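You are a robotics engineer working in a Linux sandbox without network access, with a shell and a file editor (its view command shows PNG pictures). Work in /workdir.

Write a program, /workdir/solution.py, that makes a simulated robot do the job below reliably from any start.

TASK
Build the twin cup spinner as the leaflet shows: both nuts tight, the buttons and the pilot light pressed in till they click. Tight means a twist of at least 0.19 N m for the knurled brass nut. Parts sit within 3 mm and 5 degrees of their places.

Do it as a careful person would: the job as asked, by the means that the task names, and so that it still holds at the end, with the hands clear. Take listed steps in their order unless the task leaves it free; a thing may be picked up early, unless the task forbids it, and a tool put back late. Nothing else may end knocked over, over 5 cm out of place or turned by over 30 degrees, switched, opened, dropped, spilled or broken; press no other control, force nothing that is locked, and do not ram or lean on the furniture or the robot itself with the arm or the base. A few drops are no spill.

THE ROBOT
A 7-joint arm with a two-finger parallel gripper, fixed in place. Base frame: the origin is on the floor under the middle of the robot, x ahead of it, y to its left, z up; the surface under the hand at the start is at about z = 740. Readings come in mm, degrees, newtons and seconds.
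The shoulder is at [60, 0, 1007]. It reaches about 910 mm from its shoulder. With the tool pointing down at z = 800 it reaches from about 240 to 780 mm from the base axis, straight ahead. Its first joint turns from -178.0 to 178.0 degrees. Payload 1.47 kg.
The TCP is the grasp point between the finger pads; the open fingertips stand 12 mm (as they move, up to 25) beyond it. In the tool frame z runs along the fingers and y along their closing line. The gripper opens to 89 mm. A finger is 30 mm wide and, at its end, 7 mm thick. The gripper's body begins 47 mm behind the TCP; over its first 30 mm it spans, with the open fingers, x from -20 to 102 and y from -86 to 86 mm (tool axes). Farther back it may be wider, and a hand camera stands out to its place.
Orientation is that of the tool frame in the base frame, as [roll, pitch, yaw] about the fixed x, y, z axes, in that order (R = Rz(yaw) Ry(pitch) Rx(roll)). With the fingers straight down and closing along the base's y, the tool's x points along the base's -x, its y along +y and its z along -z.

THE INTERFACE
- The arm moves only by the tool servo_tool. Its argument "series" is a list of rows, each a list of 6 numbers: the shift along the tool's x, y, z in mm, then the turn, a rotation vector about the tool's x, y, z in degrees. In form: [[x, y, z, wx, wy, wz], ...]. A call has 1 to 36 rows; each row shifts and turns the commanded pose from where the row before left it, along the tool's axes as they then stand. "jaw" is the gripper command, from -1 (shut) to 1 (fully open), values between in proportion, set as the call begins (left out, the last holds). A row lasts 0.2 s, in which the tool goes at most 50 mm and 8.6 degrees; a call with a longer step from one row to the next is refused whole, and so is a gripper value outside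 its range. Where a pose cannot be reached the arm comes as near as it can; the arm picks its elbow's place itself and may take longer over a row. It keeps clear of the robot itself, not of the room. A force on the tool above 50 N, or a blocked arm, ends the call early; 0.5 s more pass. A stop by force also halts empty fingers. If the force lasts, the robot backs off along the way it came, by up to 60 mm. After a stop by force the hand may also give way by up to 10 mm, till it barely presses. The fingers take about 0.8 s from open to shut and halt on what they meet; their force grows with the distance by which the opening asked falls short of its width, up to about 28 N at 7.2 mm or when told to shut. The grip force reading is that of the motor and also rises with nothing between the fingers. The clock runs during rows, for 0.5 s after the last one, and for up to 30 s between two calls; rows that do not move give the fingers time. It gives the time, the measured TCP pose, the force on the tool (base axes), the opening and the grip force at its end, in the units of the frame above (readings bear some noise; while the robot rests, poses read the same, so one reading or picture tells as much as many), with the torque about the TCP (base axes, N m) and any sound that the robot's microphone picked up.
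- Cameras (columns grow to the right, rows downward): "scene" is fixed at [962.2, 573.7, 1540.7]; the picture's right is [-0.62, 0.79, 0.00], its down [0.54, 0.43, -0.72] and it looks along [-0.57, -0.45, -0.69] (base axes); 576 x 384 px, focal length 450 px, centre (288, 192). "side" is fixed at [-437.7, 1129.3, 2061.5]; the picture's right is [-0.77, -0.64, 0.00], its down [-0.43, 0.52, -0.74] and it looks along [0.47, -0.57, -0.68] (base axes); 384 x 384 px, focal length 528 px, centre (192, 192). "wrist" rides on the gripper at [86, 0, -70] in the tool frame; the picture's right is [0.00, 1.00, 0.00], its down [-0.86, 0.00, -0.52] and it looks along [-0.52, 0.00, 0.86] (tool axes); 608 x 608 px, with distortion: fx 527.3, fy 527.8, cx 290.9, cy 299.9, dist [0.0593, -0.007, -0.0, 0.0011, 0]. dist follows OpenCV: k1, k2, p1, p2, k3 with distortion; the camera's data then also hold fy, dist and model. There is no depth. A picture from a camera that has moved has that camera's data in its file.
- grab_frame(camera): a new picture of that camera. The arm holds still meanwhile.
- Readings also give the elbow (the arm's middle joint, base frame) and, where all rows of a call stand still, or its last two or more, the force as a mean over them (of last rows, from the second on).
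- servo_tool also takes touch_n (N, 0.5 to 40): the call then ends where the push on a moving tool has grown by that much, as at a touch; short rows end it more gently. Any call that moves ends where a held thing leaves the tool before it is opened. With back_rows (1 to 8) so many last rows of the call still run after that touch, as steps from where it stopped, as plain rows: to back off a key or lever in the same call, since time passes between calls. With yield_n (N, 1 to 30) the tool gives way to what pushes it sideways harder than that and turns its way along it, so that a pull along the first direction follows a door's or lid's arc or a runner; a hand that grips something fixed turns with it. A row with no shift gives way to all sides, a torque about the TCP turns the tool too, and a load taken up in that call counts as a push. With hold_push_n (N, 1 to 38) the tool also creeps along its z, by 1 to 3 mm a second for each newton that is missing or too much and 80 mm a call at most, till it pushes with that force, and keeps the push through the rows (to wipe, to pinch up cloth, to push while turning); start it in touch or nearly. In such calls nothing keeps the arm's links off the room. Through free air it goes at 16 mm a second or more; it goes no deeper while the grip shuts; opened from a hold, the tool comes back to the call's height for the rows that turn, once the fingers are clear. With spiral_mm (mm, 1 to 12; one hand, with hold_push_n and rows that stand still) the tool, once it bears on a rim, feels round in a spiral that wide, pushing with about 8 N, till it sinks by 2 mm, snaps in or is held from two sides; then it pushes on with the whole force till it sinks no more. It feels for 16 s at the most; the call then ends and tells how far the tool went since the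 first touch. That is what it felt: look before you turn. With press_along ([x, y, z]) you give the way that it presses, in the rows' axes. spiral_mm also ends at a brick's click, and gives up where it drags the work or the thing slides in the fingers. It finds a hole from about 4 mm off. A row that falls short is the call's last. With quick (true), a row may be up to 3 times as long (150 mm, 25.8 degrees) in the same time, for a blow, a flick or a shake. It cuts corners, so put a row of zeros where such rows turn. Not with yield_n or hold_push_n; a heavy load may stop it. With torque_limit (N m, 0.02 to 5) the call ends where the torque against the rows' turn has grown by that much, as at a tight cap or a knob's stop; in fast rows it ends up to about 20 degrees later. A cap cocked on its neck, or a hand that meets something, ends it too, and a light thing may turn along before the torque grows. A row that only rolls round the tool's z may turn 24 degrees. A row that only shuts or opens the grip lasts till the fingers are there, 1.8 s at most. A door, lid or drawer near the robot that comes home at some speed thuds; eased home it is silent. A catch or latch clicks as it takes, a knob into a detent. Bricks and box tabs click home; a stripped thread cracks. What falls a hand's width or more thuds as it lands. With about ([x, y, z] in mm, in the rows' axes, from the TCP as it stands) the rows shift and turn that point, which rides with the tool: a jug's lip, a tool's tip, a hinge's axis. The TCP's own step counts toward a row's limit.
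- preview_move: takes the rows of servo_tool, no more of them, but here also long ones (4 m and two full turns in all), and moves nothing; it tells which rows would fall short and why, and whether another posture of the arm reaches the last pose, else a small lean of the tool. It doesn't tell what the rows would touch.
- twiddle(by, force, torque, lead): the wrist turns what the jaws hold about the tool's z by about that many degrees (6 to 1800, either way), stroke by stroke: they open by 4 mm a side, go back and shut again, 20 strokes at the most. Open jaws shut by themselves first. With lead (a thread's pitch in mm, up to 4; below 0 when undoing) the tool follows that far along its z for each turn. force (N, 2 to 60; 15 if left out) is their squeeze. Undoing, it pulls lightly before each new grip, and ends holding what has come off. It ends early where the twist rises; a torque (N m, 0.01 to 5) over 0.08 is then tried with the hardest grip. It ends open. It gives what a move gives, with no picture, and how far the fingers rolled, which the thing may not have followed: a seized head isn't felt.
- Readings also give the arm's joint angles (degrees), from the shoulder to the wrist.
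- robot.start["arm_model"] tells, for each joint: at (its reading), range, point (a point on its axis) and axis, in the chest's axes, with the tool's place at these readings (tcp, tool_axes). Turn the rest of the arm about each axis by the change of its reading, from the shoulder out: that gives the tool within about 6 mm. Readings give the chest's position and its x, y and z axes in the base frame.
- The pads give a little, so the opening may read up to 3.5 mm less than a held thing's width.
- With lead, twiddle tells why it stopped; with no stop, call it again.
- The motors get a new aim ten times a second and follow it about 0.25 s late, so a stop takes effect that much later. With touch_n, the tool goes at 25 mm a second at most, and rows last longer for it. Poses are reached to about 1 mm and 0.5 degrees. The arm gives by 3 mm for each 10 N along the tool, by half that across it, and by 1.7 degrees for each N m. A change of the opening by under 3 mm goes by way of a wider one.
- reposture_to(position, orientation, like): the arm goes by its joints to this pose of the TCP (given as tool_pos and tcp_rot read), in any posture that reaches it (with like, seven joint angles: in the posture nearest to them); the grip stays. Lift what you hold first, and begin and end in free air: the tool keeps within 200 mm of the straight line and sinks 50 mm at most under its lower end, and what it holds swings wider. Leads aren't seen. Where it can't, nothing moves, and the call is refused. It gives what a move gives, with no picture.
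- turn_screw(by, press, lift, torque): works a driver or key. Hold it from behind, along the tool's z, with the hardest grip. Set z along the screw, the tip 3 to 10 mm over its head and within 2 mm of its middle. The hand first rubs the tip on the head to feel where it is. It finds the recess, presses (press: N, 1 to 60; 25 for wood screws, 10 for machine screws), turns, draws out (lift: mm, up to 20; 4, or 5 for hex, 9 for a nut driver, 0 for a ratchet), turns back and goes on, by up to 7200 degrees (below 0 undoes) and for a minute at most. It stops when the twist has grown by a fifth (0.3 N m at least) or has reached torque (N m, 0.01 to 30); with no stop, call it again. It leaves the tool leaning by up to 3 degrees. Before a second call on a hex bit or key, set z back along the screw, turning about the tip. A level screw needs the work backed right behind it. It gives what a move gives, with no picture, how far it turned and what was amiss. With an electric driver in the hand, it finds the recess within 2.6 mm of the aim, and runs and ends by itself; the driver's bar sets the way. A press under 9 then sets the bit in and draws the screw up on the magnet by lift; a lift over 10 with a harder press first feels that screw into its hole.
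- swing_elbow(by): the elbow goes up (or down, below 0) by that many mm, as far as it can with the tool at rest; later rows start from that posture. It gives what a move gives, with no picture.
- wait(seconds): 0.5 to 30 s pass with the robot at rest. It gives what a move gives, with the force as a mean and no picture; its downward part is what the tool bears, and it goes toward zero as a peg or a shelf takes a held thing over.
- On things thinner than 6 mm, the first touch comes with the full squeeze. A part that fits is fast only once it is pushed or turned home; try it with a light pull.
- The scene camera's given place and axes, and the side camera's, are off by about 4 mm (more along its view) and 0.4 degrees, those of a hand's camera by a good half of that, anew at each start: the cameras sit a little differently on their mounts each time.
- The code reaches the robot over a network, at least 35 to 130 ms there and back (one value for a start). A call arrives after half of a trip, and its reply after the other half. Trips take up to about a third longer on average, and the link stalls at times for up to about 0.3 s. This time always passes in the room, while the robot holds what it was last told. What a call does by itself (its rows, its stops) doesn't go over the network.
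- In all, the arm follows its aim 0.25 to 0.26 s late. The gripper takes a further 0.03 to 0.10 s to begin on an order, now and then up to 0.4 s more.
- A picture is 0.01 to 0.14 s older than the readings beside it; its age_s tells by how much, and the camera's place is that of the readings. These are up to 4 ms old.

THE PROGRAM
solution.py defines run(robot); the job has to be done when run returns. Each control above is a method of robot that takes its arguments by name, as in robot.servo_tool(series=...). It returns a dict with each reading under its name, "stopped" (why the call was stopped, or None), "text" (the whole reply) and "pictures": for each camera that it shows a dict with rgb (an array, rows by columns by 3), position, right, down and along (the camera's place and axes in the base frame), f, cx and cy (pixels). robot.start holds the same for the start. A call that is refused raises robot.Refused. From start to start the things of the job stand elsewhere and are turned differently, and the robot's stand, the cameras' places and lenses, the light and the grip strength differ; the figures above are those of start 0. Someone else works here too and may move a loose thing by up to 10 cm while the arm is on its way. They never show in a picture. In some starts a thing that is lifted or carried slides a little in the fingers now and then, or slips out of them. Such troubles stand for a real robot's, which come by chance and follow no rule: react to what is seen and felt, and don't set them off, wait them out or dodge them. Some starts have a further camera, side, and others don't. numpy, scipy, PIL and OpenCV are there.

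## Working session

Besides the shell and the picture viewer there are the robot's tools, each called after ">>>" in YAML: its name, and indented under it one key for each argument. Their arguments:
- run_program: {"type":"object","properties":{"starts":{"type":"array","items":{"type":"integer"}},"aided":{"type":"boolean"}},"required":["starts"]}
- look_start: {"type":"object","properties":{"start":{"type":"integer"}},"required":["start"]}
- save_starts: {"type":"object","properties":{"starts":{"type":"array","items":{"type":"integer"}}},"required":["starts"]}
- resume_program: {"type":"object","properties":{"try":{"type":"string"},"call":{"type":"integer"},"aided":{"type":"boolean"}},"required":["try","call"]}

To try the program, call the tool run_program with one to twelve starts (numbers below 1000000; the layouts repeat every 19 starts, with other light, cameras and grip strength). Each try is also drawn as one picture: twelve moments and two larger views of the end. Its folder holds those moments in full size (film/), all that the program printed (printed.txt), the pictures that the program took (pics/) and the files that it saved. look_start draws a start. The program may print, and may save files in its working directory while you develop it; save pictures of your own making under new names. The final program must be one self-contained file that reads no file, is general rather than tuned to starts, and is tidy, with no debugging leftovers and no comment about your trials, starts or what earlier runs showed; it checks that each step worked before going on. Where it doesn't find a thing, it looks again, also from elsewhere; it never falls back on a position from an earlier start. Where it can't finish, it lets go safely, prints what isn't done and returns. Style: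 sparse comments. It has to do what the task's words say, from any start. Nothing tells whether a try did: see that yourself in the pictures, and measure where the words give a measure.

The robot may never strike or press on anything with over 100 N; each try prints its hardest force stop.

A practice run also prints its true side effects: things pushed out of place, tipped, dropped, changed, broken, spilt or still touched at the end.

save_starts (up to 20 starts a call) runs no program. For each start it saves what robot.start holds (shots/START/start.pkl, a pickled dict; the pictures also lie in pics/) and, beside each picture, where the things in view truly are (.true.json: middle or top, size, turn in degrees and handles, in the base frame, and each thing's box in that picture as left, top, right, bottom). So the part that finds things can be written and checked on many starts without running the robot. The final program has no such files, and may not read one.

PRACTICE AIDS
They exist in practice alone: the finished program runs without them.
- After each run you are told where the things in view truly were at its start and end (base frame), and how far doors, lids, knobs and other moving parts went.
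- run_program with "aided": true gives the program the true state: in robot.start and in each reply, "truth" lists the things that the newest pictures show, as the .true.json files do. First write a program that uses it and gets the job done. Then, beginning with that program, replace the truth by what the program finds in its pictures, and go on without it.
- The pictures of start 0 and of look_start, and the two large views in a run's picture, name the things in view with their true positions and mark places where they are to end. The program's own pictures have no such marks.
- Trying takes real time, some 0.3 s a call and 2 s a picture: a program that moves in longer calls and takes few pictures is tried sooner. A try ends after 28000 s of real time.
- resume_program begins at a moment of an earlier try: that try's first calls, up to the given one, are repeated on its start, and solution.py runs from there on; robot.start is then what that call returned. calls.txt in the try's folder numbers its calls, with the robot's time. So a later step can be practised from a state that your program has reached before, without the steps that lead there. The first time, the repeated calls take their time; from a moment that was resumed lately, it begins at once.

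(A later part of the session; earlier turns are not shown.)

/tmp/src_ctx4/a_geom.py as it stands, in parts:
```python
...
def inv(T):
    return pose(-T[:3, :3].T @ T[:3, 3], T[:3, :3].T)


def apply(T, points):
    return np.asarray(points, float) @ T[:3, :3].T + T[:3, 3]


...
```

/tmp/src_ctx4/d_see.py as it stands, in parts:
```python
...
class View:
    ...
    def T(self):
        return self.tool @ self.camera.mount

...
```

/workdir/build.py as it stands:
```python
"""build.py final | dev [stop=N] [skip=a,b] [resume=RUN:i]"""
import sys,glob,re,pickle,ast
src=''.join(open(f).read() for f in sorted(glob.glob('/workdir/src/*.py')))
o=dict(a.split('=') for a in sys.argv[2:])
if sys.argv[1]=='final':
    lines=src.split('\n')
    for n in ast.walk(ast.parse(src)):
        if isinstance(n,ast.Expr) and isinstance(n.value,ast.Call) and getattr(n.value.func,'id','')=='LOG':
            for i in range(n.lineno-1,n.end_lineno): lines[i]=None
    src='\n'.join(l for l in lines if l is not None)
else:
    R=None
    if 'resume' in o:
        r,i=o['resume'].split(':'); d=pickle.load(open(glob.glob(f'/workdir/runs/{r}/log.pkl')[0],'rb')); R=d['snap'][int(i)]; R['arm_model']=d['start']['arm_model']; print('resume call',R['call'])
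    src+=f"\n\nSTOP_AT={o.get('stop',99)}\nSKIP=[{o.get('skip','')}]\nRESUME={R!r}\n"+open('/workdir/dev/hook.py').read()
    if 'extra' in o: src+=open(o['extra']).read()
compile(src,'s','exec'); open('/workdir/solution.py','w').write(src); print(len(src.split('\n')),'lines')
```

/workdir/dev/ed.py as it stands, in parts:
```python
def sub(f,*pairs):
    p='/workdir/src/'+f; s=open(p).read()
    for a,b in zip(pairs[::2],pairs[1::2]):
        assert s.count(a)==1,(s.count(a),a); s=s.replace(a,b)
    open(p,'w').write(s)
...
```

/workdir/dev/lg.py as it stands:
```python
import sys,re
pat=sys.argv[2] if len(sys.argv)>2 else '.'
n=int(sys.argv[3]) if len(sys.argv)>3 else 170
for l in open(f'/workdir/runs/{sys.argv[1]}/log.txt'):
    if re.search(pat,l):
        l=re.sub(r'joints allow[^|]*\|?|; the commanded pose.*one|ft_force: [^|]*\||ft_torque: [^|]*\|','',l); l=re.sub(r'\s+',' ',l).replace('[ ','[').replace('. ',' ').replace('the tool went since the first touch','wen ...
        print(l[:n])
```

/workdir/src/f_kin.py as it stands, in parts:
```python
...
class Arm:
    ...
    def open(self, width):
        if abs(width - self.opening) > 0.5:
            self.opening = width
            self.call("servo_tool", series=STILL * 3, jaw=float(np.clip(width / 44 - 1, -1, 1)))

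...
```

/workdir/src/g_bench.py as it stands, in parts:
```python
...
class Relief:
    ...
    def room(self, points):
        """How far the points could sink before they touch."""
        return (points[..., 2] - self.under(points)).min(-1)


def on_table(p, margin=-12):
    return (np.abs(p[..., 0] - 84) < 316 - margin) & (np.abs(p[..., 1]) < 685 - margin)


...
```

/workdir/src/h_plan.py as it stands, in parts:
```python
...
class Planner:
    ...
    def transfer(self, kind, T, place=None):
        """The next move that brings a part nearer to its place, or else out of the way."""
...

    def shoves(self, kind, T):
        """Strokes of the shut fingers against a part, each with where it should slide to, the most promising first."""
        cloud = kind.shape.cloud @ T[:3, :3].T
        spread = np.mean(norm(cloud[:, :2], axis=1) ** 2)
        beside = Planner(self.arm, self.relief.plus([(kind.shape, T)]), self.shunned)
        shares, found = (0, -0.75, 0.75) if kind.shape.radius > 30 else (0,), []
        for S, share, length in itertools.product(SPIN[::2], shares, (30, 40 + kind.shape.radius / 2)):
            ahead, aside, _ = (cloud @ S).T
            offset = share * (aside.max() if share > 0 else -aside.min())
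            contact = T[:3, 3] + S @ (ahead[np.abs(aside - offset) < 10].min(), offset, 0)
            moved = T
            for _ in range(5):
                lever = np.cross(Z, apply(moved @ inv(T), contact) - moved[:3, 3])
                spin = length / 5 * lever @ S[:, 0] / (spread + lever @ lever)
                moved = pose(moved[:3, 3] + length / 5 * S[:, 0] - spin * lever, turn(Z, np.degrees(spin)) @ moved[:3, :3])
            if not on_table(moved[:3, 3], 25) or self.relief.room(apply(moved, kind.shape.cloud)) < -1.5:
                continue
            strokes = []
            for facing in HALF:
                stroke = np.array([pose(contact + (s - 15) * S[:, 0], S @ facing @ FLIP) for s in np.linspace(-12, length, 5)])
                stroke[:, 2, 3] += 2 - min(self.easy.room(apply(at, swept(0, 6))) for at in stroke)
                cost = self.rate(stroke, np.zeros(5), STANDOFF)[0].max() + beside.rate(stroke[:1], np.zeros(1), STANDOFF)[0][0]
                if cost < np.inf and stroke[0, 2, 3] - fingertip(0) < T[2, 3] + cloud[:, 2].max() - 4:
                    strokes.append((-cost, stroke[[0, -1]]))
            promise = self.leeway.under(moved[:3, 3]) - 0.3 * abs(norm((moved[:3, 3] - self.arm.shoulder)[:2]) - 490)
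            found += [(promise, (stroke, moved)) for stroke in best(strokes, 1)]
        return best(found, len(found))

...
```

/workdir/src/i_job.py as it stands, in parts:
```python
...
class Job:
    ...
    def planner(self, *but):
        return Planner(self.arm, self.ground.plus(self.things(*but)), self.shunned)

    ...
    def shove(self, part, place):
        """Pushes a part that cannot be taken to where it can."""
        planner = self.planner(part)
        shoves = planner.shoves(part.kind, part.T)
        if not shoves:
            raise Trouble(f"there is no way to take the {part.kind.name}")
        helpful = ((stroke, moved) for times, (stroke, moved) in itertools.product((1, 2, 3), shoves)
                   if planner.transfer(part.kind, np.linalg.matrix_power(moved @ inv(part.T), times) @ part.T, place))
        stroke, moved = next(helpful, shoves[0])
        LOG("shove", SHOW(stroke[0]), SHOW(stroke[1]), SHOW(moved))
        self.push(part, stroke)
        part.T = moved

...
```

```bash
cd /workdir && export OMP_NUM_THREADS=1 OPENBLAS_NUM_THREADS=1 && python3 - <<'E'
exec(open('dev/ed.py').read())
sub('h_plan.py',
'''            if not on_table(moved[:3, 3], 25) or self.relief.room(apply(moved, kind.shape.cloud)) < -1.5:
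''','''            if not self.vacant(kind, moved):
''',
'''    def shoves(self, kind, T):
''','''    def vacant(self, kind, T):
        return on_table(T[:3, 3], 25) and self.relief.room(apply(T, kind.shape.cloud)) > -1.5

    def shoves(self, kind, T):
''')
sub('i_job.py',
'''        helpful = ((stroke, moved) for times, (stroke, moved) in itertools.product((1, 2, 3), shoves)
                   if planner.transfer(part.kind, np.linalg.matrix_power(moved @ inv(part.T), times) @ part.T, place))
''','''        ends = ((np.linalg.matrix_power(moved @ inv(part.T), times) @ part.T, (stroke, moved))
                for times in (1, 2, 3) for stroke, moved in shoves)
        helpful = (shove for T, shove in ends if planner.vacant(part.kind, T) and planner.transfer(part.kind, T, place))
''')
E
(python3 dev/t5.py 0 1 2 3 4 5 6 7 8 9 > /tmp/t5a 2>&1 &) ; python3 dev/t5.py 10 11 12 13 14 15 16 17 18 > /tmp/t5b 2>&1; sleep 30; cat /tmp/t5a /tmp/t5b
```

```text
0
1
2
3
   nut [152 314   0] tilt 89: nut(-5,290 w25+10 c15 lean 21>15 up 90) nut(-5,290 w25+18 c15 lean 15>60 up 15) nut(F w25+18 c0 lean 0>0 up 0) 6s
4
5
6
   motor [185 282  14] tilt 0: hood(-130,-285 w53+18 c0 lean 0>0 up 0) motor(-60,235 w46+18 c5 lean 30>30 up 0) motor(F w46+18 c16 lean 30>30 up 0) 2s
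7
8
   pilot light [-224   -9   -4] tilt 90: light(-140,300 w17+18 c0 lean 0>0 up 90) light(-140,300 w17+18 c9 lean 60>15 up 15) light(F w17+18 c0 lean 0>0 up 0) 13s
10
   motor [188 299  14] tilt 0: hood(-130,535 w53+18 c0 lean 0>0 up 0) motor(35,255 w27+10 c130 lean 30>30 up 0) motor(F w46+18 c16 lean 30>30 up 0) 5s
   nut [ 93 430  -1] tilt 50: nut(-140,300 w25+18 c135 lean 26>60 up 0) nut(F w25+18 c0 lean 0>0 up 0) 3s
11
   motor [-106  452   14] tilt 180: motor(-130,-225 w20+18 c60 lean 60>30 up 90) motor(-130,-225 w20+18 c60 lean 60>30 up 0) motor(F w46+18 c16 lean 30>30 up 0) 1s
   nut [148 297   3] tilt 0: nut(-130,-225 w25+18 c10 lean 45>45 up 0) nut(F w25+18 c5 lean 15>15 up 0) WIND 3s
12
13
   hood [173 340  46] tilt 5: hood(20,320 w53+18 c120 lean 55>60 up 0) hood(F w53+18 c0 lean 0>0 up 0) 0s
14
   motor [ 94 422  26] tilt 0: motor(-170,485 w46+18 c0 lean 30>30 up 0) motor(-160,365 w46+18 c0 lean 15>15 up 0) motor(F w46+18 c16 lean 15>15 up 0) 1s
   nut [-137   55    7] tilt 0: nut(-70,245 w25+18 c5 lean 0>0 up 0) nut(F w25+18 c5 lean 15>15 up 0) WIND 3s
15
16
   hood [-116  507   15] tilt 90: SHOVE SHOVE hood(-100,555 w3+18 c120 lean 60>30 up 180) hood(-115,540 w53+18 c40 lean 30>60 up 90) hood(F w53+18 c0 lean 60>30 up 0) 9s
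17
   motor [161 328  20] tilt 18: motor(-130,-285 w20+18 c60 lean 27>45 up 0) motor(-160,285 w46+18 c0 lean 15>15 up 0) motor(F w46+18 c16 lean 15>15 up 0) 1s
   button [-185  468   -2] tilt 180: button(-140,300 w21+18 c9 lean 60>15 up 105) button(-140,300 w21+18 c130 lean 60>30 up 0) button(F w21+18 c0 lean 0>0 up 0) 10s
18
```

```bash
cd /workdir && tail -5 /tmp/t5a && ps aux | grep t5.py | head -3 && grep -n "vacant" src/*.py
```

```text
   motor [185 282  14] tilt 0: hood(-130,-285 w53+18 c0 lean 0>0 up 0) motor(-60,235 w46+18 c5 lean 30>30 up 0) motor(F w46+18 c16 lean 30>30 up 0) 2s
7
8
   pilot light [-224   -9   -4] tilt 90: light(-140,300 w17+18 c0 lean 0>0 up 90) light(-140,300 w17+18 c9 lean 60>15 up 15) light(F w17+18 c0 lean 0>0 up 0) 13s
9
agent     4211  0.0  0.0   4320  2652 ?        S    17:31   0:00 grep t5.py
src/h_plan.py:145:    def vacant(self, kind, T):
src/h_plan.py:163:            if not self.vacant(kind, moved):
src/i_job.py:371:        helpful = (shove for T, shove in ends if planner.vacant(part.kind, T) and planner.transfer(part.kind, T, place))
```

```bash
cd /workdir && export OMP_NUM_THREADS=1 OPENBLAS_NUM_THREADS=1 && python3 build.py dev && (nohup python3 dev/t11.py x 20 30 54 88 250 253 16 57 162 243 245 74 > /tmp/drops2 2>&1 &)
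```

```text
1896 lines
```

>>> run_program:
  starts: [14,11,1,3]

```text
start 14: the program ran to its end; ended at 1966 s after 1151 calls; force stops 0; side effects: none; picture: runs/013_start14/film.png
truly, at the start (base frame, mm): motor hood middle [373.0, 631.0, 801.0], turned 137.0 degrees; gear motor middle [292.0, 818.0, 778.0], turned 63.0 degrees; spacer tube middle [198.0, 665.0, 799.0], turned -45.0 degrees; roller post middle [396.0, 354.0, 775.0], turned -45.0 degrees; roller middle [622.0, 276.0, 766.0], turned -119.0 degrees; roller middle [665.0, 233.0, 766.0], turned -119.0 degrees; drip pan middle [561.0, 202.0, 760.0], turned 39.0 degrees; orange foam arm middle [792.0, 318.0, 782.0], turned 135.0 degrees; gear motor middle [147.0, 760.0, 766.0], turned 119.0 degrees; spacer tube middle [240.0, 622.0, 799.0], turned -45.0 degrees; roller post middle [445.0, 304.0, 775.0], turned -45.0 degrees; roller middle [707.0, 191.0, 766.0], turned -119.0 degrees; roller middle [750.0, 148.0, 766.0], turned -119.0 degrees; drip pan middle [618.0, 106.0, 760.0], turned -156.0 degrees; orange foam arm middle [735.0, 262.0, 782.0], turned 135.0 degrees; knurled brass nut middle [203.0, 582.0, 759.0], turned -33.0 degrees
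truly, at the end (base frame, mm): motor hood middle [443.0, 544.0, 807.0], turned -46.0 degrees; gear motor middle [426.0, 502.0, 814.0], turned -47.0 degrees; spacer tube middle [383.0, 487.0, 805.0], turned -76.0 degrees; roller post middle [398.0, 355.0, 775.0], turned -45.0 degrees; roller middle [624.0, 276.0, 766.0], turned -125.0 degrees; roller middle [666.0, 234.0, 766.0], turned -125.0 degrees; drip pan middle [562.0, 202.0, 760.0], turned 39.0 degrees; orange foam arm middle [794.0, 318.0, 782.0], turned 135.0 degrees; gear motor middle [487.0, 561.0, 814.0], turned -47.0 degrees; spacer tube middle [504.0, 602.0, 805.0], turned -56.0 degrees; roller post middle [447.0, 305.0, 775.0], turned -45.0 degrees; roller middle [708.0, 191.0, 766.0], turned -128.0 degrees; roller middle [751.0, 149.0, 766.0], turned -127.0 degrees; drip pan middle [619.0, 107.0, 760.0], turned -156.0 degrees; orange foam arm middle [737.0, 262.0, 782.0], turned 135.0 degrees; knurled brass nut middle [367.0, 454.0, 765.0], turned -14.0 degrees
Trying again: the nut has moved
Trying again: a nut was not found
Trying again: a nut was not found
Trying again: a nut was not found
Trying again: a nut was not found
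Trying again: a nut was not found
Trying again: a nut was not found
Trying again: a nut was not found
Trying again: there is no way to take the nut
Trying again: there is no way to take the nut
Giving up: the nut could not be built in
Not done: nut, pilot light, button, button, roller post, roller post, roller, roller, roller, roller, drip pan, drip pan, foam arm, foam arm

start 11: the program ran to its end; ended at 2339 s after 1239 calls; force stops 0; side effects: none; picture: runs/013_start11/film.png
truly, at the start (base frame, mm): motor hood middle [270.0, 649.0, 801.0], turned -45.0 degrees; gear motor middle [180.0, 826.0, 778.0], turned 57.0 degrees; spacer tube middle [92.0, 700.0, 799.0], turned -45.0 degrees; roller post middle [290.0, 389.0, 775.0], turned -45.0 degrees; roller middle [516.0, 311.0, 766.0], turned -122.0 degrees; roller middle [559.0, 269.0, 766.0], turned -122.0 degrees; drip pan middle [665.0, 92.0, 755.0], turned -32.0 degrees; orange foam arm middle [686.0, 354.0, 782.0], turned 135.0 degrees; gear motor middle [23.0, 732.0, 766.0], turned 6.0 degrees; spacer tube middle [134.0, 658.0, 799.0], turned -45.0 degrees; roller post middle [339.0, 339.0, 775.0], turned -45.0 degrees; roller middle [601.0, 226.0, 766.0], turned -122.0 degrees; roller middle [643.0, 184.0, 766.0], turned -122.0 degrees; drip pan middle [567.0, 79.0, 760.0], turned -41.0 degrees; orange foam arm middle [629.0, 297.0, 782.0], turned 135.0 degrees; knurled brass nut middle [315.0, 805.0, 749.0], turned -19.0 degrees
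truly, at the end (base frame, mm): motor hood middle [331.0, 576.0, 807.0], turned -45.0 degrees; gear motor middle [373.0, 593.0, 814.0], turned -45.0 degrees; spacer tube middle [271.0, 518.0, 805.0], turned -93.0 degrees; roller post middle [456.0, 509.0, 781.0], turned 135.0 degrees; roller middle [464.0, 517.0, 799.0], turned 46.0 degrees; roller middle [448.0, 501.0, 799.0], turned 49.0 degrees; drip pan middle [449.0, 398.0, 766.0], turned 134.0 degrees; orange foam arm middle [399.0, 447.0, 815.0], turned 135.0 degrees; gear motor middle [313.0, 534.0, 814.0], turned -46.0 degrees; spacer tube middle [390.0, 635.0, 805.0], turned -76.0 degrees; roller post middle [396.0, 450.0, 781.0], turned -45.0 degrees; roller middle [404.0, 458.0, 799.0], turned -137.0 degrees; roller middle [388.0, 442.0, 799.0], turned -135.0 degrees; drip pan middle [508.0, 457.0, 766.0], turned 135.0 degrees; orange foam arm middle [458.0, 507.0, 815.0], turned 134.0 degrees; knurled brass nut middle [390.0, 635.0, 863.0], turned -41.0 degrees
Trying again: the held thing left the tool; the commanded pose is now the measured one
Trying again: stopped in row 8: the held thing left the tool; the commanded pose is now the measured one
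Trying again: the held thing left the tool; the commanded pose is now the measured one
solution.py:1768: UserWarning: Gimbal lock detected. Setting third angle to zero since it is not possible to uniquely determine all angles.
  views = self.inspect(part)
Trying again: the nut is not in the fingers as it was
Trying again: the nut is not in the fingers as it was
Trying again: the nut is not in the fingers as it was
Trying again: the nut is not in the fingers as it was
The spinner is built.

start 1: the program ran to its end; ended at 1938 s after 1039 calls; force stops 1, the hardest at 50 N; side effects: none; picture: runs/013_start1/film.png
truly, at the start (base frame, mm): motor hood middle [500.0, 168.0, 801.0], turned -90.0 degrees; gear motor middle [614.0, 311.0, 778.0], turned -70.0 degrees; spacer tube middle [410.0, 330.0, 799.0], turned -90.0 degrees; roller post middle [330.0, -30.0, 775.0], turned -90.0 degrees; roller middle [435.0, -245.0, 766.0], turned -168.0 degrees; roller middle [435.0, -305.0, 766.0], turned -168.0 degrees; drip pan middle [286.0, -227.0, 759.0], turned -89.0 degrees; orange foam arm middle [585.0, -335.0, 782.0], turned 90.0 degrees; gear motor middle [337.0, 421.0, 766.0], turned 162.0 degrees; spacer tube middle [410.0, 270.0, 799.0], turned -90.0 degrees; roller post middle [330.0, -100.0, 775.0], turned -90.0 degrees; roller middle [435.0, -365.0, 766.0], turned -168.0 degrees; roller middle [435.0, -425.0, 766.0], turned -168.0 degrees; drip pan middle [376.0, -502.0, 755.0], turned -19.0 degrees; orange foam arm middle [505.0, -335.0, 782.0], turned 90.0 degrees; knurled brass nut middle [276.0, 281.0, 753.0], turned 86.0 degrees
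truly, at the end (base frame, mm): motor hood middle [490.0, 75.0, 807.0], turned -90.0 degrees; gear motor middle [531.0, 56.0, 814.0], turned -91.0 degrees; spacer tube middle [405.0, 74.0, 805.0], turned -134.0 degrees; roller post middle [330.0, -30.0, 775.0], turned -90.0 degrees; roller middle [435.0, -245.0, 766.0], turned -171.0 degrees; roller middle [435.0, -305.0, 766.0], turned -171.0 degrees; drip pan middle [98.0, -327.0, 8.0], turned 33.0 degrees; orange foam arm middle [585.0, -335.0, 782.0], turned 90.0 degrees; gear motor middle [447.0, 56.0, 814.0], turned -90.0 degrees; spacer tube middle [574.0, 74.0, 805.0], turned -114.0 degrees; roller post middle [330.0, -100.0, 775.0], turned -90.0 degrees; roller middle [435.0, -365.0, 766.0], turned -171.0 degrees; roller middle [435.0, -425.0, 766.0], turned -171.0 degrees; drip pan middle [376.0, -503.0, 754.0], turned -19.0 degrees; orange foam arm middle [505.0, -335.0, 782.0], turned 90.0 degrees; knurled brass nut middle [405.0, 74.0, 863.0], turned -56.0 degrees
Trying again: a nut was not found
Trying again: a nut was not found
Trying again: a nut was not found
Trying again: a nut was not found
Trying again: a nut was not found
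Trying again: a nut was not found
Trying again: a nut was not found
Trying again: a nut was not found
Giving up: the nut could not be built in
Not done: nut, pilot light, button, button, roller post, roller post, roller, roller, roller, roller, drip pan, drip pan, foam arm, foam arm

start 3: the program ran to its end; ended at 1675 s after 871 calls; force stops 0; side effects: none; picture: runs/013_start3/film.png
truly, at the start (base frame, mm): motor hood middle [235.0, 543.0, 801.0], turned -45.0 degrees; gear motor middle [-33.0, 599.0, 766.0], turned 130.0 degrees; spacer tube middle [57.0, 594.0, 799.0], turned -45.0 degrees; roller post middle [255.0, 283.0, 775.0], turned -45.0 degrees; roller middle [481.0, 205.0, 766.0], turned -120.0 degrees; roller middle [523.0, 163.0, 766.0], turned -120.0 degrees; drip pan middle [390.0, 129.0, 760.0], turned -45.0 degrees; orange foam arm middle [651.0, 247.0, 782.0], turned 135.0 degrees; gear motor middle [103.0, 634.0, 778.0], turned 47.0 degrees; spacer tube middle [99.0, 552.0, 799.0], turned -45.0 degrees; roller post middle [304.0, 233.0, 775.0], turned -45.0 degrees; roller middle [566.0, 120.0, 766.0], turned -120.0 degrees; roller middle [608.0, 78.0, 766.0], turned -120.0 degrees; drip pan middle [684.0, 25.0, 754.0], turned 96.0 degrees; orange foam arm middle [594.0, 191.0, 782.0], turned 135.0 degrees; knurled brass nut middle [170.0, 778.0, 750.0], turned 25.0 degrees
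truly, at the end (base frame, mm): motor hood middle [295.0, 470.0, 807.0], turned -45.0 degrees; gear motor middle [277.0, 427.0, 814.0], turned -45.0 degrees; spacer tube middle [235.0, 411.0, 805.0], turned -87.0 degrees; roller post middle [420.0, 403.0, 781.0], turned 135.0 degrees; roller middle [428.0, 411.0, 799.0], turned -150.0 degrees; roller middle [412.0, 395.0, 799.0], turned -136.0 degrees; drip pan middle [472.0, 352.0, 766.0], turned -45.0 degrees; orange foam arm middle [364.0, 340.0, 815.0], turned 136.0 degrees; gear motor middle [336.0, 487.0, 814.0], turned -45.0 degrees; spacer tube middle [353.0, 529.0, 805.0], turned -74.0 degrees; roller post middle [361.0, 344.0, 781.0], turned -45.0 degrees; roller middle [369.0, 352.0, 799.0], turned -151.0 degrees; roller middle [353.0, 335.0, 799.0], turned -136.0 degrees; drip pan middle [413.0, 292.0, 766.0], turned 135.0 degrees; orange foam arm middle [423.0, 400.0, 815.0], turned 135.0 degrees; knurled brass nut middle [235.0, 410.0, 863.0], turned -91.0 degrees
solution.py:1768: UserWarning: Gimbal lock detected. Setting third angle to zero since it is not possible to uniquely determine all angles.
  views = self.inspect(part)
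The spinner is built.
```

```bash
cd /workdir && python3 dev/lg.py 013_start1 'spot|==== place [4-9]|TROUBLE|!!|nut' 230 | head -60
```

```text
[64|89s] spot hood [((0.69), [10.0, 218.0, 48.0])] 
[64|93s] spot foam arm [((0.68), [95.0, -285.0, 30.0]), ((0.65), [15.0, -285.0, 30.0])] 
[64|97s] spot drip pan [((0.7), [-204.0, -177.0, 7.0]), ((0.69), [-114.0, -452.0, 5.0])] 
[64|102s] spot button [((0.79), [-21.0, 470.0, -1.0]), ((0.71), [-137.0, 267.0, 11.0])] 
[64|105s] spot pilot light [((0.71), [48.0, 268.0, 11.0])] 
[64|116s] spot roller post [((0.66), [-160.0, -50.0, 23.0]), ((0.62), [-160.0, 20.0, 23.0]), ((0.22), [-75.0, -422.0, 21.0])] 
[64|129s] spot spacer tube [((0.84), [-80.0, 380.0, 47.0]), ((0.76), [-80.0, 320.0, 47.0]), ((0.37), [51.0, 222.0, 143.0])] 
[64|207s] spot motor [((0.59), [-152.0, 471.0, 13.0]), ((0.49), [124.0, 360.0, 27.0]), ((0.09), [-63.0, -415.0, 34.0])] 
[64|213s] spot roller [((0.61), [-55.0, -375.0, 14.0]), ((0.57), [-55.0, -195.0, 14.0]), ((0.56), [-55.0, -255.0, 14.0]), ((0.53), [-55.0, -315.0, 14.0]), ((0.14), [-213.0, 9.0, 3.0])] 
[64|216s] spot nut [((0.63), [-210.0, 10.0, -2.0]), ((0.51), [-214.0, 331.0, 0.0])] 
[201|524s] ==== place 4 hood robot time 358.90 [11.2, -17.6, 0.7, 145.8, 0.7, 52.0, 11.5] 
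[244|673s] ==== place 5 nut robot time 469.20 [13.0, -2.0, -3.2, 129.7, -0.1, 51.9, 9.6] 
[253|681s] inspect nut [-209.9 9.9 -2.1 -4.7 -31.3 14.4] 0.77 16.14 [52, 53] 
[253|682s] plan nut False [-216.1 8.4 20.8 176 -13.6 -179.9] [-10.8 331.6 29.9 180 -45 30 ] 25.20 43.20 10.00 
[280|723s] ==== place 5 nut robot time 524.50 [27.5, 17.8, 12.4, 157.9, 14.2, -41.4, -6.9] 
[287|730s] inspect nut [-5.3 334.8 7.1 0 -0 -151.6] 0.74 15.27 [57, 58] 
[287|733s] plan nut True [-5.3 334.8 28.6 180 0 28.4] [84 124 132.5 180 0 15 ] 25.20 43.20 0.00 
[323|779s] nut [0.39 0.26 0.08] 6.17 
[326|977s] !! twiddle mean force: [0.09, -0.22, -0.24] | width: 36.8 | fingers rolled: 424.0 | strokes: 8 | stopped: the twist at the wrist rose to the torque asked for 
[328|978s] ==== place 5 nut robot time 778.40 [-4.9, 12.1, 13.9, 108.6, -2.9, 60.4, -86.1] 
[335|984s] inspect nut [83.3 123.9 111 -0 0 1.9] 0.64 19.65 [62, 63] 
[349|995s] nut [-0.41 0.26 -0.13] -0.03 
[350|1016s] !! twiddle mean force: [-0.06, 0.08, 0.08] | width: 37.4 | fingers rolled: 59.0 | strokes: 2 | stopped: the twist at the wrist rose to the torque asked for 
[352|1018s] ==== place 6 nut robot time 825.00 [4.7, 11.4, 3.8, 109.8, -0.9, 58.9, 1.2] 
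[360|1026s] inspect nut [-213.7 330.9 1.1 -179.9 -90 176.2] 0.63 99.00 [64, 65] 
[360|1030s] plan nut False [-230.4 332 17.3 -180 15 176.3] [-14.8 329.3 28.9 180 -60 30 ] 25.20 43.20 10.00 
[379|1064s] ==== place 6 nut robot time 877.80 [32.8, 35.3, 6.0, 158.1, 8.9, -73.0, -1.7] 
[387|1070s] inspect nut [-6.9 334.1 6.8 -0 0 -151.3] 0.74 6.75 [69, 70] 
[390|1073s] inspect nut [-7 334 6.8 -0 0 -149.9] 0.77 99.00 [69, 70, 71] 
[390|1075s] plan nut True [-7 334 28.3 -180 -0 30.1] [-84 124 132.5 180 0 15 ] 25.20 43.20 0.00 
[424|1113s] nut [-0.01 -0.26 -0.22] 6.15 
[426|1261s] !! twiddle mean force: [0.04, -0.59, -0.44] | width: 37.0 | heard: thud, thud | fingers rolled: 910.0 | strokes: 6 
[428|1369s] !! twiddle mean force: [-4.95, -0.97, 7.99] | width: 0.0 | stops so far: 1, the hardest at 50 N | stopped: the force on the tool passed its limit at 50 N (the readings are from after the stop) | fingers rolled: 0.0 | s
[430|1373s] ==== place 6 nut robot time 1184.00 [9.9, -20.9, 1.6, 143.3, 1.2, 57.0, -99.0] 
[437|1380s] inspect nut [-84.5 124 115 180 -0 10.7] 0.43 6.25 [75, 76] 
[440|1384s] inspect nut [-84.4 123.8 116.6 172.1 -0.8 18.2] 0.37 99.00 [75, 76, 77] 
[443|1387s] inspect nut [-84.6 123.9 115.1 180 -0 11.7] 0.33 99.00 [75, 76, 77, 78] 
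[446|1391s] inspect nut [-84.6 123.9 115.1 180 0 11.1] 0.35 99.00 [75, 76, 77, 78, 79] 
[458|1404s] spot nut [] 
[518|1461s] spot drip pan [((0.4), [-114.0, -453.0, 13.0]), ((0.15), [-108.0, -447.0, 24.0])] 
[518|1467s] spot nut [((0.06), [-53.0, -207.0, 33.0])] 
[518|1467s] TROUBLE a nut was not found 
[519|1473s] ==== place 6 nut robot time 1299.00 [-56.5, 4.0, 0.3, 139.8, 0.3, -11.6, -0.2] 
[531|1484s] spot nut [] 
[591|1542s] spot nut [((0.05), [-52.0, -387.0, 35.0])] 
[591|1542s] TROUBLE a nut was not found 
[592|1546s] ==== place 6 nut robot time 1392.20 [-56.3, 36.2, 0.0, 66.0, -0.2, 62.8, 0.0] 
[605|1559s] spot nut [] 
[665|1617s] spot nut [] 
[665|1617s] TROUBLE a nut was not found 
[666|1620s] ==== place 6 nut robot time 1485.30 [-60.1, 38.8, 2.0, 61.2, 7.2, 67.4, -34.4] 
[678|1631s] spot nut [] 
[738|1683s] spot nut [] 
[738|1683s] TROUBLE a nut was not found 
[739|1686s] ==== place 6 nut robot time 1574.60 [-52.5, 39.0, -2.2, 61.0, -7.0, 67.4, 34.1] 
[752|1696s] spot nut [] 
[812|1754s] spot nut [((0.09), [-54.0, -376.0, 26.0])] 
[812|1754s] TROUBLE a nut was not found 
[813|1759s] ==== place 6 nut robot time 1662.80 [-57.1, 12.6, 0.9, 110.6, -0.7, 25.8, 0.6] 
[825|1769s] spot nut [] 
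```

```bash
cd /workdir && python3 dev/lg.py 013_start14 'spot|==== place [4-9]|TROUBLE|!!|nut|shove' 230 | head -70; cat /tmp/drops2
```

```text
[70|100s] spot hood [((0.66), [20.0, 233.0, 48.0])] 
[70|105s] spot foam arm [((0.53), [14.0, -285.0, 30.0]), ((0.47), [95.0, -286.0, 30.0])] 
[70|110s] spot drip pan [((0.63), [-179.0, -312.0, 7.0]), ((0.61), [-152.0, -204.0, 7.0])] 
[70|116s] spot button [((0.73), [22.0, 405.0, 10.0]), ((0.65), [-172.0, 260.0, 10.0])] 
[70|119s] spot pilot light [((0.67), [-152.0, -84.0, 11.0])] 
[70|132s] spot roller post [((0.58), [-160.0, 20.0, 23.0]), ((0.57), [-160.0, -50.0, 23.0]), ((0.28), [-187.0, 345.0, 23.0])] 
[70|146s] spot spacer tube [((0.77), [-80.0, 380.0, 46.0]), ((0.71), [-80.0, 320.0, 47.0]), ((0.23), [-146.0, -49.0, 88.0])] 
[70|183s] spot motor [((0.52), [95.0, 422.0, 25.0]), ((0.52), [-48.0, 483.0, 13.0]), ((0.07), [-134.0, 54.0, 36.0])] 
[70|221s] spot roller [((0.48), [-56.0, -255.0, 14.0]), ((0.47), [-55.0, -195.0, 14.0]), ((0.46), [-56.0, -315.0, 14.0]), ((0.44), [-55.0, -375.0, 14.0]), ((0.26), [-132.0, 320.0, 14.0])] 
[70|223s] spot nut [((0.79), [-137.0, 55.0, 7.0]), ((0.71), [-135.0, 318.0, 7.0])] 
[257|581s] ==== place 4 hood robot time 419.20 [54.7, 23.5, 2.3, 96.4, -1.0, 60.1, 12.5] 
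[295|692s] ==== place 4 hood robot time 500.60 [53.5, 40.2, 2.3, 71.4, -1.5, 68.7, 8.8] 
[302|700s] ==== place 5 nut robot time 509.10 [57.3, 9.4, 7.0, 101.7, -11.7, 58.5, -135.7] 
[308|706s] inspect nut [-137.2 54.9 7 0 -0 -97.7] 0.79 14.40 [65, 66] 
[308|708s] plan nut False [-139.2 50.3 28.4 -180 -0 -112.7] [-66.5 248.5 28.5 180 0 45 ] 25.20 35.20 5.00 
[335|747s] ==== place 5 nut robot time 558.70 [65.2, 39.4, 3.1, 83.7, -2.6, 57.4, -20.8] 
[342|753s] inspect nut [-69.6 244.4 7.4 -0 -0 -136.8] 0.70 14.16 [70, 71] 
[342|755s] plan nut True [-69.6 244.2 29.5 -180 -15 88.2] [83.8 123.9 133.1 180 -15 15 ] 25.20 43.20 5.00 
[346|760s] TROUBLE the nut has moved 
[348|762s] ==== place 5 nut robot time 577.40 [59.5, 29.6, 1.2, 93.5, 17.3, 53.5, -82.6] 
[355|768s] inspect nut [-69.4 244.2 7.2 0 -0 -91.4] 0.72 15.35 [73, 74] 
[355|770s] plan nut True [-69.2 249.8 29.9 -180 -15 -91.4] [78.6 122.6 133.7 180 -15 15 ] 25.20 43.20 5.00 
[372|804s] !! servo_tool mean force: [-1.66, -0.88, 4.28] | width: 24.8 | went: [-0.1, -0.3, -0.1] | stopped in row 10: it sank and bears again, or is held from two sides 
[381|817s] nut [-0.18 0.68 0.03] 6.37 
[485|1438s] !! servo_tool width: 24.2 | stopped in row 24: the torque grew by the amount asked 
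[487|1441s] ==== place 6 nut robot time 953.50 [58.7, 53.4, -2.2, 47.6, -9.8, 69.2, 49.3] 
[495|1448s] inspect nut [-131.7 317.6 7 -0 0 1.4] 0.77 13.80 [78, 79] 
[495|1450s] plan nut True [-131.7 317.6 28.5 180 0 31.4] [-84 124 132.5 180 0 15 ] 25.20 43.20 0.00 
[519|1508s] !! servo_tool mean force: [-1.39, -1.35, 4.84] | width: 24.2 | went: [-4.3, -3.4, -11.0] | stopped in row 10: it sank and bears again, or is held from two sides 
[531|1522s] nut [0.94 0.61 0.34] -0.05 
[535|1951s] !! twiddle mean force: [0.08, 0.01, -0.19] | width: 5.7 | heard: thud | fingers rolled: 0.0 | strokes: 0 | stopped: the grip shut on nothing 
[537|1954s] ==== place 6 nut robot time 1222.20 [36.6, 24.3, 24.2, 94.6, -12.0, 61.6, -12.5] 
[544|1960s] inspect nut [-84 124.6 115.7 3.9 -5.6 -0.3] 0.00 99.00 [83, 84] 
[556|1969s] spot nut [] 
[616|2019s] spot nut [] 
[616|2019s] TROUBLE a nut was not found 
[617|2022s] ==== place 6 nut robot time 1313.70 [2.2, 21.2, 1.2, 115.7, 3.8, -4.9, -3.8] 
[629|2033s] spot nut [] 
[689|2087s] spot nut [] 
[689|2087s] TROUBLE a nut was not found 
[690|2091s] ==== place 6 nut robot time 1397.80 [3.1, 33.8, -0.4, 79.1, 0.3, 35.8, -0.5] 
[702|2103s] spot nut [((0.1), [-54.0, -202.0, 35.0])] 
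[762|2158s] spot nut [((0.09), [-56.0, -255.0, 25.0])] 
[762|2158s] TROUBLE a nut was not found 
[763|2162s] ==== place 6 nut robot time 1483.00 [11.3, 40.7, -2.1, 65.9, -22.2, 49.9, 47.8] 
[776|2174s] spot nut [] 
[836|2227s] spot nut [((0.09), [-55.0, -256.0, 25.0]), ((0.08), [-55.0, -196.0, 22.0])] 
[836|2227s] TROUBLE a nut was not found 
[837|2230s] ==== place 6 nut robot time 1572.20 [-5.3, 41.9, 1.8, 63.8, 22.0, 51.0, -47.4] 
[849|2241s] spot nut [] 
[909|2292s] spot nut [] 
[909|2292s] TROUBLE a nut was not found 
[910|2296s] ==== place 6 nut robot time 1657.50 [-12.1, 27.7, 5.1, 95.9, 59.8, 31.6, -87.3] 
[922|2306s] spot nut [] 
[982|2355s] spot nut [((0.06), [-57.0, -379.0, 31.0])] 
[982|2355s] TROUBLE a nut was not found 
[983|2359s] ==== place 6 nut robot time 1742.20 [17.6, 27.0, -4.9, 96.9, -60.7, 31.4, 87.9] 
[995|2369s] spot nut [] 
[1055|2415s] spot nut [((0.09), [-51.0, -377.0, 33.0]), ((0.06), [-55.0, -195.0, 28.0])] 
[1055|2415s] TROUBLE a nut was not found 
[1056|2418s] ==== place 6 nut robot time 1825.20 [26.5, 63.1, -4.6, 35.3, -44.5, 77.4, 90.1] 
[1068|2428s] spot nut [] 
[1128|2478s] spot nut [((0.36), [-110.0, 112.0, 12.0])] 
[1137|2488s] inspect nut [-109.4 111.5 12.6 -0.3 -90 -148 ] 0.42 99.00 [277, 278] 
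[1137|2500s] TROUBLE there is no way to take the nut 
[1139|2506s] ==== place 6 nut robot time 1938.50 [65.8, 18.9, 2.4, 95.5, -15.5, 69.3, -71.7] 
[1148|2515s] inspect nut [-109.2 111.9 11.9 0 -90 -146.7] 0.42 99.00 [279, 280] 
[1148|2525s] TROUBLE there is no way to take the nut 
20 L16    hood [-14 342  27] tilt 89: SHOVE SHOVE SHOVE SHOVE SHOVE hood(0,270 w3+10 c120 lean 60>30 up 180) hood(0,270 w53+18 c40 lean 45>45 up 90) hood(F w53+18 c5 lean 45>45 up 0) 10s
30 L2 ** hood [ -5 236  27] tilt 90: SHOVE SHOVE SHOVE SHOVE SHOVE SHOVE SHOVE SHOVE 7s
54 L5 ** hood [ 41 261  27] tilt 90: SHOVE SHOVE SHOVE SHOVE SHOVE SHOVE SHOVE SHOVE 12s
88 L9 ** hood [ -4 224  27] tilt 89: SHOVE SHOVE SHOVE SHOVE SHOVE SHOVE <there is no way to take the hood> 17s
250 L7 ** hood [ 11 206  32] tilt 89: <there is no way to take the hood> 0s
253 L11 ** hood [ 28 255  32] tilt 89: SHOVE <there is no way to take the hood> 4s
16 L10 ** button [-116   98   14] tilt 89: <there is no way to take the button> 13s
57 L1 ** roller post [-33  33  11] tilt 90: <there is no way to take the roller post> 3s
162 L10 ** motor [163 237  27] tilt 46: <there is no way to take the motor> 5s
243 L17 ** pilot light [11 72 14] tilt 89: <there is no way to take the pilot light> 12s
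245 L18 ** pilot light [-37 162  12] tilt 90: <there is no way to take the pilot light> 8s
74 L3 ** drip pan [ -59 -252   12] tilt 179: pan(-130,-345 w54+10 c15 lean 60>30 up 90) [ 64 58 -54 151 -21 -83 42]>[ 1 37 0 88 8 84 13] <there is no free way> pan(-130,-345 w54+10 c15 lean 60>30 up 90) [ 66 62 -57 151 -21 -84 47]>[ 15  8 -2 138 -57 30 -72] <there is no free way> pan(-130,-345 w54+18 c50 lean 60>30 up 90) SHORT[ 66.  66. -56. 161. -18. -95.  44.] <short> pan(-130,-345 w54+18 c50 lean 60>30 up 90) SHORT[ 66.  66. -56. 161. -18. -95.  44.] <short> pan(-130,-345 w54+18 c50 lean 60>30 up 90) SHORT[ 66.  66. -56. 161. -18. -95.  44.] <short> pan(-130,-345 w54+18 c50 lean 60>30 up 90) SHORT[ 66.  66. -56. 161. -18. -95.  44.] <short> pan(-130,-345 w54+18 c50 lean 60>30 up 90) SHORT[ 66.  66. -56. 161. -18. -95.  44.] <short> pan(-130,-345 w54+18 c50 lean 60>30 up 90) SHORT[ 66.  66. -56. 161. -18. -95.  44.] <short> 7s
```

```bash
cd /workdir && awk -F'[[|]' '$2>=385 && $2<=446' runs/013_start1/log.txt | cut -c1-420 | sed 's/  */ /g'; echo; awk -F'[[|]' '$2>=342 && $2<=537' runs/013_start14/log.txt | cut -c1-260 | sed 's/  */ /g'
```

```text
[387|1070s] inspect nut [ -6.9 334.1 6.8 -0. 0. -151.3] 0.74 6.75 [69, 70]
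[390|1073s] inspect nut [ -7. 334. 6.8 -0. 0. -149.9] 0.77 99.00 [69, 70, 71]
[390|1075s] plan nut True [ -7. 334. 28.3 -180. -0. 30.1] [-84. 124. 132.5 180. 0. 15. ] 25.20 43.20 0.00 
[394|1079s] pregrasp [ 0. 0. 0.1 -0. -0. 0. ] 0.75 [72]
[396|1082s] closed 25.00 25.20 [-0. -0.5 0.8 -0. -0.2 -0.1] [0.1, -0.7, -0.2] 
[399|1086s] inhand [ 0.1 -0. 0. ] [ 0.02 -0. -0.27] 0.80 25.00 [73]
[403|1092s] inhand [ 0.1 -0.1 0. ] [ 0.05 0. -0.1 ] 0.67 25.00 [74]
[413|1103s] lower [-0.38 -0.07 6.15] [-2.1, 0.2, 0.5] True 
[424|1113s] nut [-0.01 -0.26 -0.22] 6.15 
[425|1177s] twiddle [-84.01 123.54 137.38] ft_force: [-0.7, -0.4, 0.1] | mean force: [0.36, -0.6, -0.18] | ft_torque: [0.0, 0.03, -0.03] | width: 37.7 | fingers rolled: 920.0 | strokes: 6 
[426|1261s] !! twiddle ft_force: [-0.3, -0.7, 0.3] | mean force: [0.04, -0.59, -0.44] | ft_torque: [0.0, -0.04, 0.0] | width: 37.0 | heard: thud, thud | fingers rolled: 910.0 | strokes: 6 
[426|1261s] twiddle [-84.51 123.54 137.88] ft_force: [-0.3, -0.7, 0.3] | mean force: [0.04, -0.59, -0.44] | ft_torque: [0.0, -0.04, 0.0] | width: 37.0 | heard: thud, thud | fingers rolled: 910.0 | strokes: 6 
[427|1350s] twiddle [-83.71 122.34 140.08] ft_force: [0.3, 0.3, 0.8] | mean force: [0.33, 0.69, -0.32] | ft_torque: [-0.01, 0.0, 0.0] | width: 37.0 | fingers rolled: 479.0 | strokes: 8 
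[428|1369s] !! twiddle ft_force: [-0.2, 0.1, -0.2] | mean force: [-4.95, -0.97, 7.99] | ft_torque: [-0.03, 0.0, 0.02] | width: 0.0 | stops so far: 1, the hardest at 50 N | stopped: the force on the tool passed its limit at 50 N (the readings are from after the stop); the commanded pose is now the measured one | fingers rolled: 0.0 | strokes: 1 
[428|1369s] twiddle [-83.81 123.14 143.18] ft_force: [-0.2, 0.1, -0.2] | mean force: [-4.95, -0.97, 7.99] | ft_torque: [-0.03, 0.0, 0.02] | width: 0.0 | stops so far: 1, the hardest at 50 N | stopped: the force on the tool passed its limit at 50 N (the readings are from after the stop); the commanded pose is now the measured one | fingers rolled: 0.0 | strokes: 1 
[430|1373s] ==== place 6 nut robot time 1184.00 [9.9, -20.9, 1.6, 143.3, 1.2, 57.0, -99.0] 
[437|1380s] inspect nut [-84.5 124. 115. 180. -0. 10.7] 0.43 6.25 [75, 76]
[440|1384s] inspect nut [-84.4 123.8 116.6 172.1 -0.8 18.2] 0.37 99.00 [75, 76, 77]
[443|1387s] inspect nut [-84.6 123.9 115.1 180. -0. 11.7] 0.33 99.00 [75, 76, 77, 78]
[446|1391s] inspect nut [-84.6 123.9 115.1 180. 0. 11.1] 0.35 99.00 [75, 76, 77, 78, 79]

[342|753s] inspect nut [ -69.6 244.4 7.4 -0. -0. -136.8] 0.70 14.16 [70, 71]
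[342|755s] plan nut True [ -69.6 244.2 29.5 -180. -15. 88.2] [ 83.8 123.9 133.1 180. -15. 15. ] 25.20 43.20 5.00 
[346|760s] pregrasp [-0. 0. -0. -0. -0. -0.] 0.07 [72]
[346|760s] TROUBLE the nut has moved 
[348|762s] ==== place 5 nut robot time 577.40 [59.5, 29.6, 1.2, 93.5, 17.3, 53.5, -82.6] 
[355|768s] inspect nut [-69.4 244.2 7.2 0. -0. -91.4] 0.72 15.35 [73, 74]
[355|770s] plan nut True [ -69.2 249.8 29.9 -180. -15. -91.4] [ 78.6 122.6 133.7 180. -15. 15. ] 25.20 43.20 5.00 
[359|774s] pregrasp [-0. -0.1 0.1 0. 0. 0. ] 0.73 [75]
[361|777s] closed 24.80 25.20 [-0.3 -0. 0.6 -0. 0.1 0.1] [0.2, 0.2, 0.4] 
[364|782s] inhand [-0. -0.1 -0. ] [-0.09 -0.11 -0.2 ] 0.65 24.80 [76]
[368|788s] inhand [0. 0.2 0. ] [-0.06 -0.05 0.08] 0.48 24.80 [77]
[371|794s] lower [-0.48 0.29 13.47] [0.0, -0.8, -0.3] True 
[372|804s] !! servo_tool ft_force: [0.3, 0.8, -0.3] | mean force: [-1.66, -0.88, 4.28] | ft_torque: [0.01, 0.0, -0.01] | width: 24.8 | joints allow a turn about the tool's z of: [200.0, -190.0] | the tool went since the first touch: [-0.1, -0.3, -0.1] | stop
[372|804s] spiral [-1.19 0.57 6.27] ft_force: [0.3, 0.8, -0.3] | mean force: [-1.66, -0.88, 4.28] | ft_torque: [0.01, 0.0, -0.01] | width: 24.8 | joints allow a turn about the tool's z of: [200.0, -190.0] | the tool went since the first touch: [-0.1, -0.3, -
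[381|817s] nut [-0.18 0.68 0.03] 6.37 
[385|837s] wind 0 [ 78.02 128.64 133.21] ft_force: [-3.2, -3.4, 0.4] | ft_torque: [0.01, 0.03, -0.04] | width: 24.7 | joints allow a turn about the tool's z of: [130.0, -240.0] 
[389|859s] wind 1 [ 79.15 127.65 138.11] ft_force: [-2.3, -4.8, 0.6] | ft_torque: [0.05, 0.07, -0.01] | width: 24.1 | joints allow a turn about the tool's z of: [130.0, -240.0] 
[393|878s] wind 2 [ 79.65 126.88 140.01] ft_force: [-2.8, -4.4, 0.5] | ft_torque: [-0.22, 0.06, -0.01] | width: 23.9 | joints allow a turn about the tool's z of: [130.0, -240.0] 
[397|894s] wind 3 [ 80.64 126.59 139.11] ft_force: [0.3, -5.9, 1.9] | ft_torque: [-0.01, 0.04, 0.0] | width: 24.5 | joints allow a turn about the tool's z of: [130.0, -240.0] 
[401|910s] wind 4 [ 80.14 126.66 138.31] ft_force: [6.4, -3.2, 0.6] | ft_torque: [0.01, -0.07, -0.01] | width: 24.3 | joints allow a turn about the tool's z of: [130.0, -240.0] 
[405|929s] wind 5 [ 80. 126.81 137.81] ft_force: [3.8, -7.0, 0.8] | ft_torque: [-0.15, -0.09, 0.01] | width: 24.7 | joints allow a turn about the tool's z of: [130.0, -240.0] 
[409|949s] wind 6 [ 80.43 126.52 138.21] ft_force: [6.1, -4.5, 0.2] | ft_torque: [-0.08, -0.13, -0.03] | width: 24.0 | joints allow a turn about the tool's z of: [130.0, -240.0] 
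[413|972s] wind 7 [ 79.79 127.02 138.31] ft_force: [10.6, -2.8, 0.8] | ft_torque: [-0.13, -0.2, -0.02] | width: 23.7 | joints allow a turn about the tool's z of: [130.0, -240.0] 
[417|995s] wind 8 [ 80.35 128.29 137.71] ft_force: [9.6, -5.1, 0.9] | ft_torque: [-0.07, -0.2, 0.01] | width: 23.9 | joints allow a turn about the tool's z of: [130.0, -240.0] 
[421|1022s] wind 9 [ 78.44 129.49 135.31] ft_force: [6.5, -6.0, -0.4] | ft_torque: [-0.01, -0.15, 0.0] | width: 24.5 | joints allow a turn about the tool's z of: [130.0, -240.0] 
[425|1047s] wind 10 [ 79.29 129.07 137.21] ft_force: [6.2, -5.3, 1.3] | ft_torque: [0.01, -0.07, -0.02] | width: 24.6 | joints allow a turn about the tool's z of: [130.0, -240.0] 
[429|1071s] wind 11 [ 79.15 128.93 135.31] ft_force: [8.1, -1.8, 0.2] | ft_torque: [-0.12, -0.18, 0.02] | width: 24.4 | joints allow a turn about the tool's z of: [130.0, -240.0] 
[433|1090s] wind 12 [ 79.08 129.28 136.81] ft_force: [6.0, -4.2, 0.2] | ft_torque: [-0.08, -0.12, -0.04] | width: 24.0 | joints allow a turn about the tool's z of: [130.0, -240.0] 
[437|1109s] wind 13 [ 78.37 129.99 136.01] ft_force: [1.2, -5.6, 1.6] | ft_torque: [-0.06, 0.0, 0.01] | width: 24.4 | joints allow a turn about the tool's z of: [130.0, -240.0] 
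[441|1126s] wind 14 [ 79.51 129. 134.91] ft_force: [-1.1, -7.2, -0.2] | ft_torque: [-0.02, 0.04, 0.0] | width: 24.4 | joints allow a turn about the tool's z of: [130.0, -240.0] 
[445|1144s] wind 15 [ 78.94 129.42 135.81] ft_force: [-1.6, -6.4, -0.1] | ft_torque: [-0.13, 0.03, 0.03] | width: 24.4 | joints allow a turn about the tool's z of: [130.0, -240.0] 
[449|1162s] wind 16 [ 78.37 129.99 133.81] ft_force: [-4.2, -5.1, 0.6] | ft_torque: [-0.18, 0.15, 0.01] | width: 24.1 | joints allow a turn about the tool's z of: [130.0, -240.0] 
[453|1184s] wind 17 [ 78.16 130.34 135.51] ft_force: [-7.6, -6.6, 0.7] | ft_torque: [-0.15, 0.16, -0.05] | width: 23.9 | joints allow a turn about the tool's z of: [130.0, -240.0] 
[457|1210s] wind 18 [ 79.08 129.7 134.81] ft_force: [-8.5, -5.7, 2.7] | ft_torque: [-0.21, 0.14, 0.01] | width: 23.8 | joints allow a turn about the tool's z of: [130.0, -240.0] 
[461|1240s] wind 19 [ 79.01 130.06 134.41] ft_force: [-11.7, -7.5, 3.6] | ft_torque: [-0.18, 0.27, 0.0] | width: 24.1 | joints allow a turn about the tool's z of: [130.0, -240.0] 
[465|1270s] wind 20 [ 79.43 130.06 133.81] ft_force: [-12.2, -4.6, 2.1] | ft_torque: [-0.22, 0.25, -0.01] | width: 23.9 | joints allow a turn about the tool's z of: [130.0, -240.0] 
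[469|1298s] wind 21 [ 79.36 130.69 133.81] ft_force: [-12.3, -2.7, 1.6] | ft_torque: [-0.1, 0.22, -0.05] | width: 24.0 | joints allow a turn about the tool's z of: [130.0, -240.0] 
[473|1326s] wind 22 [ 80.42 131.33 132.61] ft_force: [-9.6, 3.0, -0.3] | ft_torque: [0.0, 0.25, 0.05] | width: 23.9 | joints allow a turn about the tool's z of: [130.0, -240.0] 
[477|1357s] wind 23 [ 82.97 127.8 133.41] ft_force: [-8.1, 8.2, 0.2] | ft_torque: [0.11, 0.14, 0.11] | width: 23.8 | joints allow a turn about the tool's z of: [130.0, -240.0] 
[481|1396s] wind 24 [ 79.08 130.83 134.41] ft_force: [-3.9, 10.9, 0.7] | ft_torque: [0.11, 0.11, 0.24] | width: 24.8 | joints allow a turn about the tool's z of: [130.0, -240.0] 
[485|1438s] !! servo_tool ft_force: [-0.5, -0.2, 0.3] | ft_torque: [0.04, 0.07, 0.0] | width: 24.2 | joints allow a turn about the tool's z of: [140.0, -240.0] | stopped in row 24: the torque grew by the amount asked; the commanded pose is now the measured o
[485|1438s] wind 25 [ 78.52 129.28 132.11] ft_force: [-0.5, -0.2, 0.3] | ft_torque: [0.04, 0.07, 0.0] | width: 24.2 | joints allow a turn about the tool's z of: [140.0, -240.0] | stopped in row 24: the torque grew by the amount asked; the commanded pose is now
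[487|1441s] ==== place 6 nut robot time 953.50 [58.7, 53.4, -2.2, 47.6, -9.8, 69.2, 49.3] 
[495|1448s] inspect nut [-131.7 317.6 7. -0. 0. 1.4] 0.77 13.80 [78, 79]
[495|1450s] plan nut True [-131.7 317.6 28.5 180. 0. 31.4] [-84. 124. 132.5 180. 0. 15. ] 25.20 43.20 0.00 
[499|1454s] pregrasp [ 0.1 -0.2 0.1 0. -0. -0. ] 0.72 [80]
[501|1458s] closed 24.20 25.20 [-0.1 0.2 0.1 0.1 0. -0.2] [-0.5, 0.1, -0.4] 
[504|1463s] inhand [-0.1 0.3 -0. ] [-0.33 -0.14 -0.1 ] 0.80 24.20 [81]
[508|1469s] inhand [0. 0. 0.] [-0.06 -0.02 0.03] 0.67 24.20 [82]
[518|1482s] lower [-0.34 -1.1 11.05] [0.5, 0.6, 0.2] True 
[519|1508s] !! servo_tool ft_force: [-0.8, -0.2, -0.6] | mean force: [-1.39, -1.35, 4.84] | ft_torque: [-0.01, 0.02, 0.03] | width: 24.2 | joints allow a turn about the tool's z of: [190.0, -200.0] | the tool went since the first touch: [-4.3, -3.4, -11.0] |
[519|1508s] spiral [-5.72 -0.54 -0.05] ft_force: [-0.8, -0.2, -0.6] | mean force: [-1.39, -1.35, 4.84] | ft_torque: [-0.01, 0.02, 0.03] | width: 24.2 | joints allow a turn about the tool's z of: [190.0, -200.0] | the tool went since the first touch: [-4.3, -3.
[531|1522s] nut [0.94 0.61 0.34] -0.05 
[532|1664s] twiddle [-76.62 125.68 135.43] ft_force: [-0.3, 0.0, 0.2] | mean force: [0.55, 0.03, -0.21] | ft_torque: [0.01, -0.01, -0.02] | width: 37.3 | fingers rolled: 1090.0 | strokes: 7 
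[533|1803s] twiddle [-76.48 126.67 134.93] ft_force: [0.5, 0.5, 0.0] | mean force: [0.07, 0.16, 0.01] | ft_torque: [0.0, 0.01, 0.02] | width: 36.3 | fingers rolled: 890.0 | strokes: 6 
[534|1920s] twiddle [-74.5 125.68 135.83] ft_force: [-0.3, -0.2, -1.4] | mean force: [0.05, 0.17, -0.03] | ft_torque: [-0.01, -0.01, -0.02] | width: 36.8 | fingers rolled: 880.0 | strokes: 6 
[535|1951s] !! twiddle ft_force: [-0.4, 0.0, 0.3] | mean force: [0.08, 0.01, -0.19] | ft_torque: [0.0, 0.08, 0.03] | width: 5.7 | heard: thud | fingers rolled: 0.0 | strokes: 0 | stopped: the grip shut on nothing 
[535|1951s] twiddle [-74.15 124.76 133.43] ft_force: [-0.4, 0.0, 0.3] | mean force: [0.08, 0.01, -0.19] | ft_torque: [0.0, 0.08, 0.03] | width: 5.7 | heard: thud | fingers rolled: 0.0 | strokes: 0 | stopped: the grip shut on nothing 
[537|1954s] ==== place 6 nut robot time 1222.20 [36.6, 24.3, 24.2, 94.6, -12.0, 61.6, -12.5] 
```

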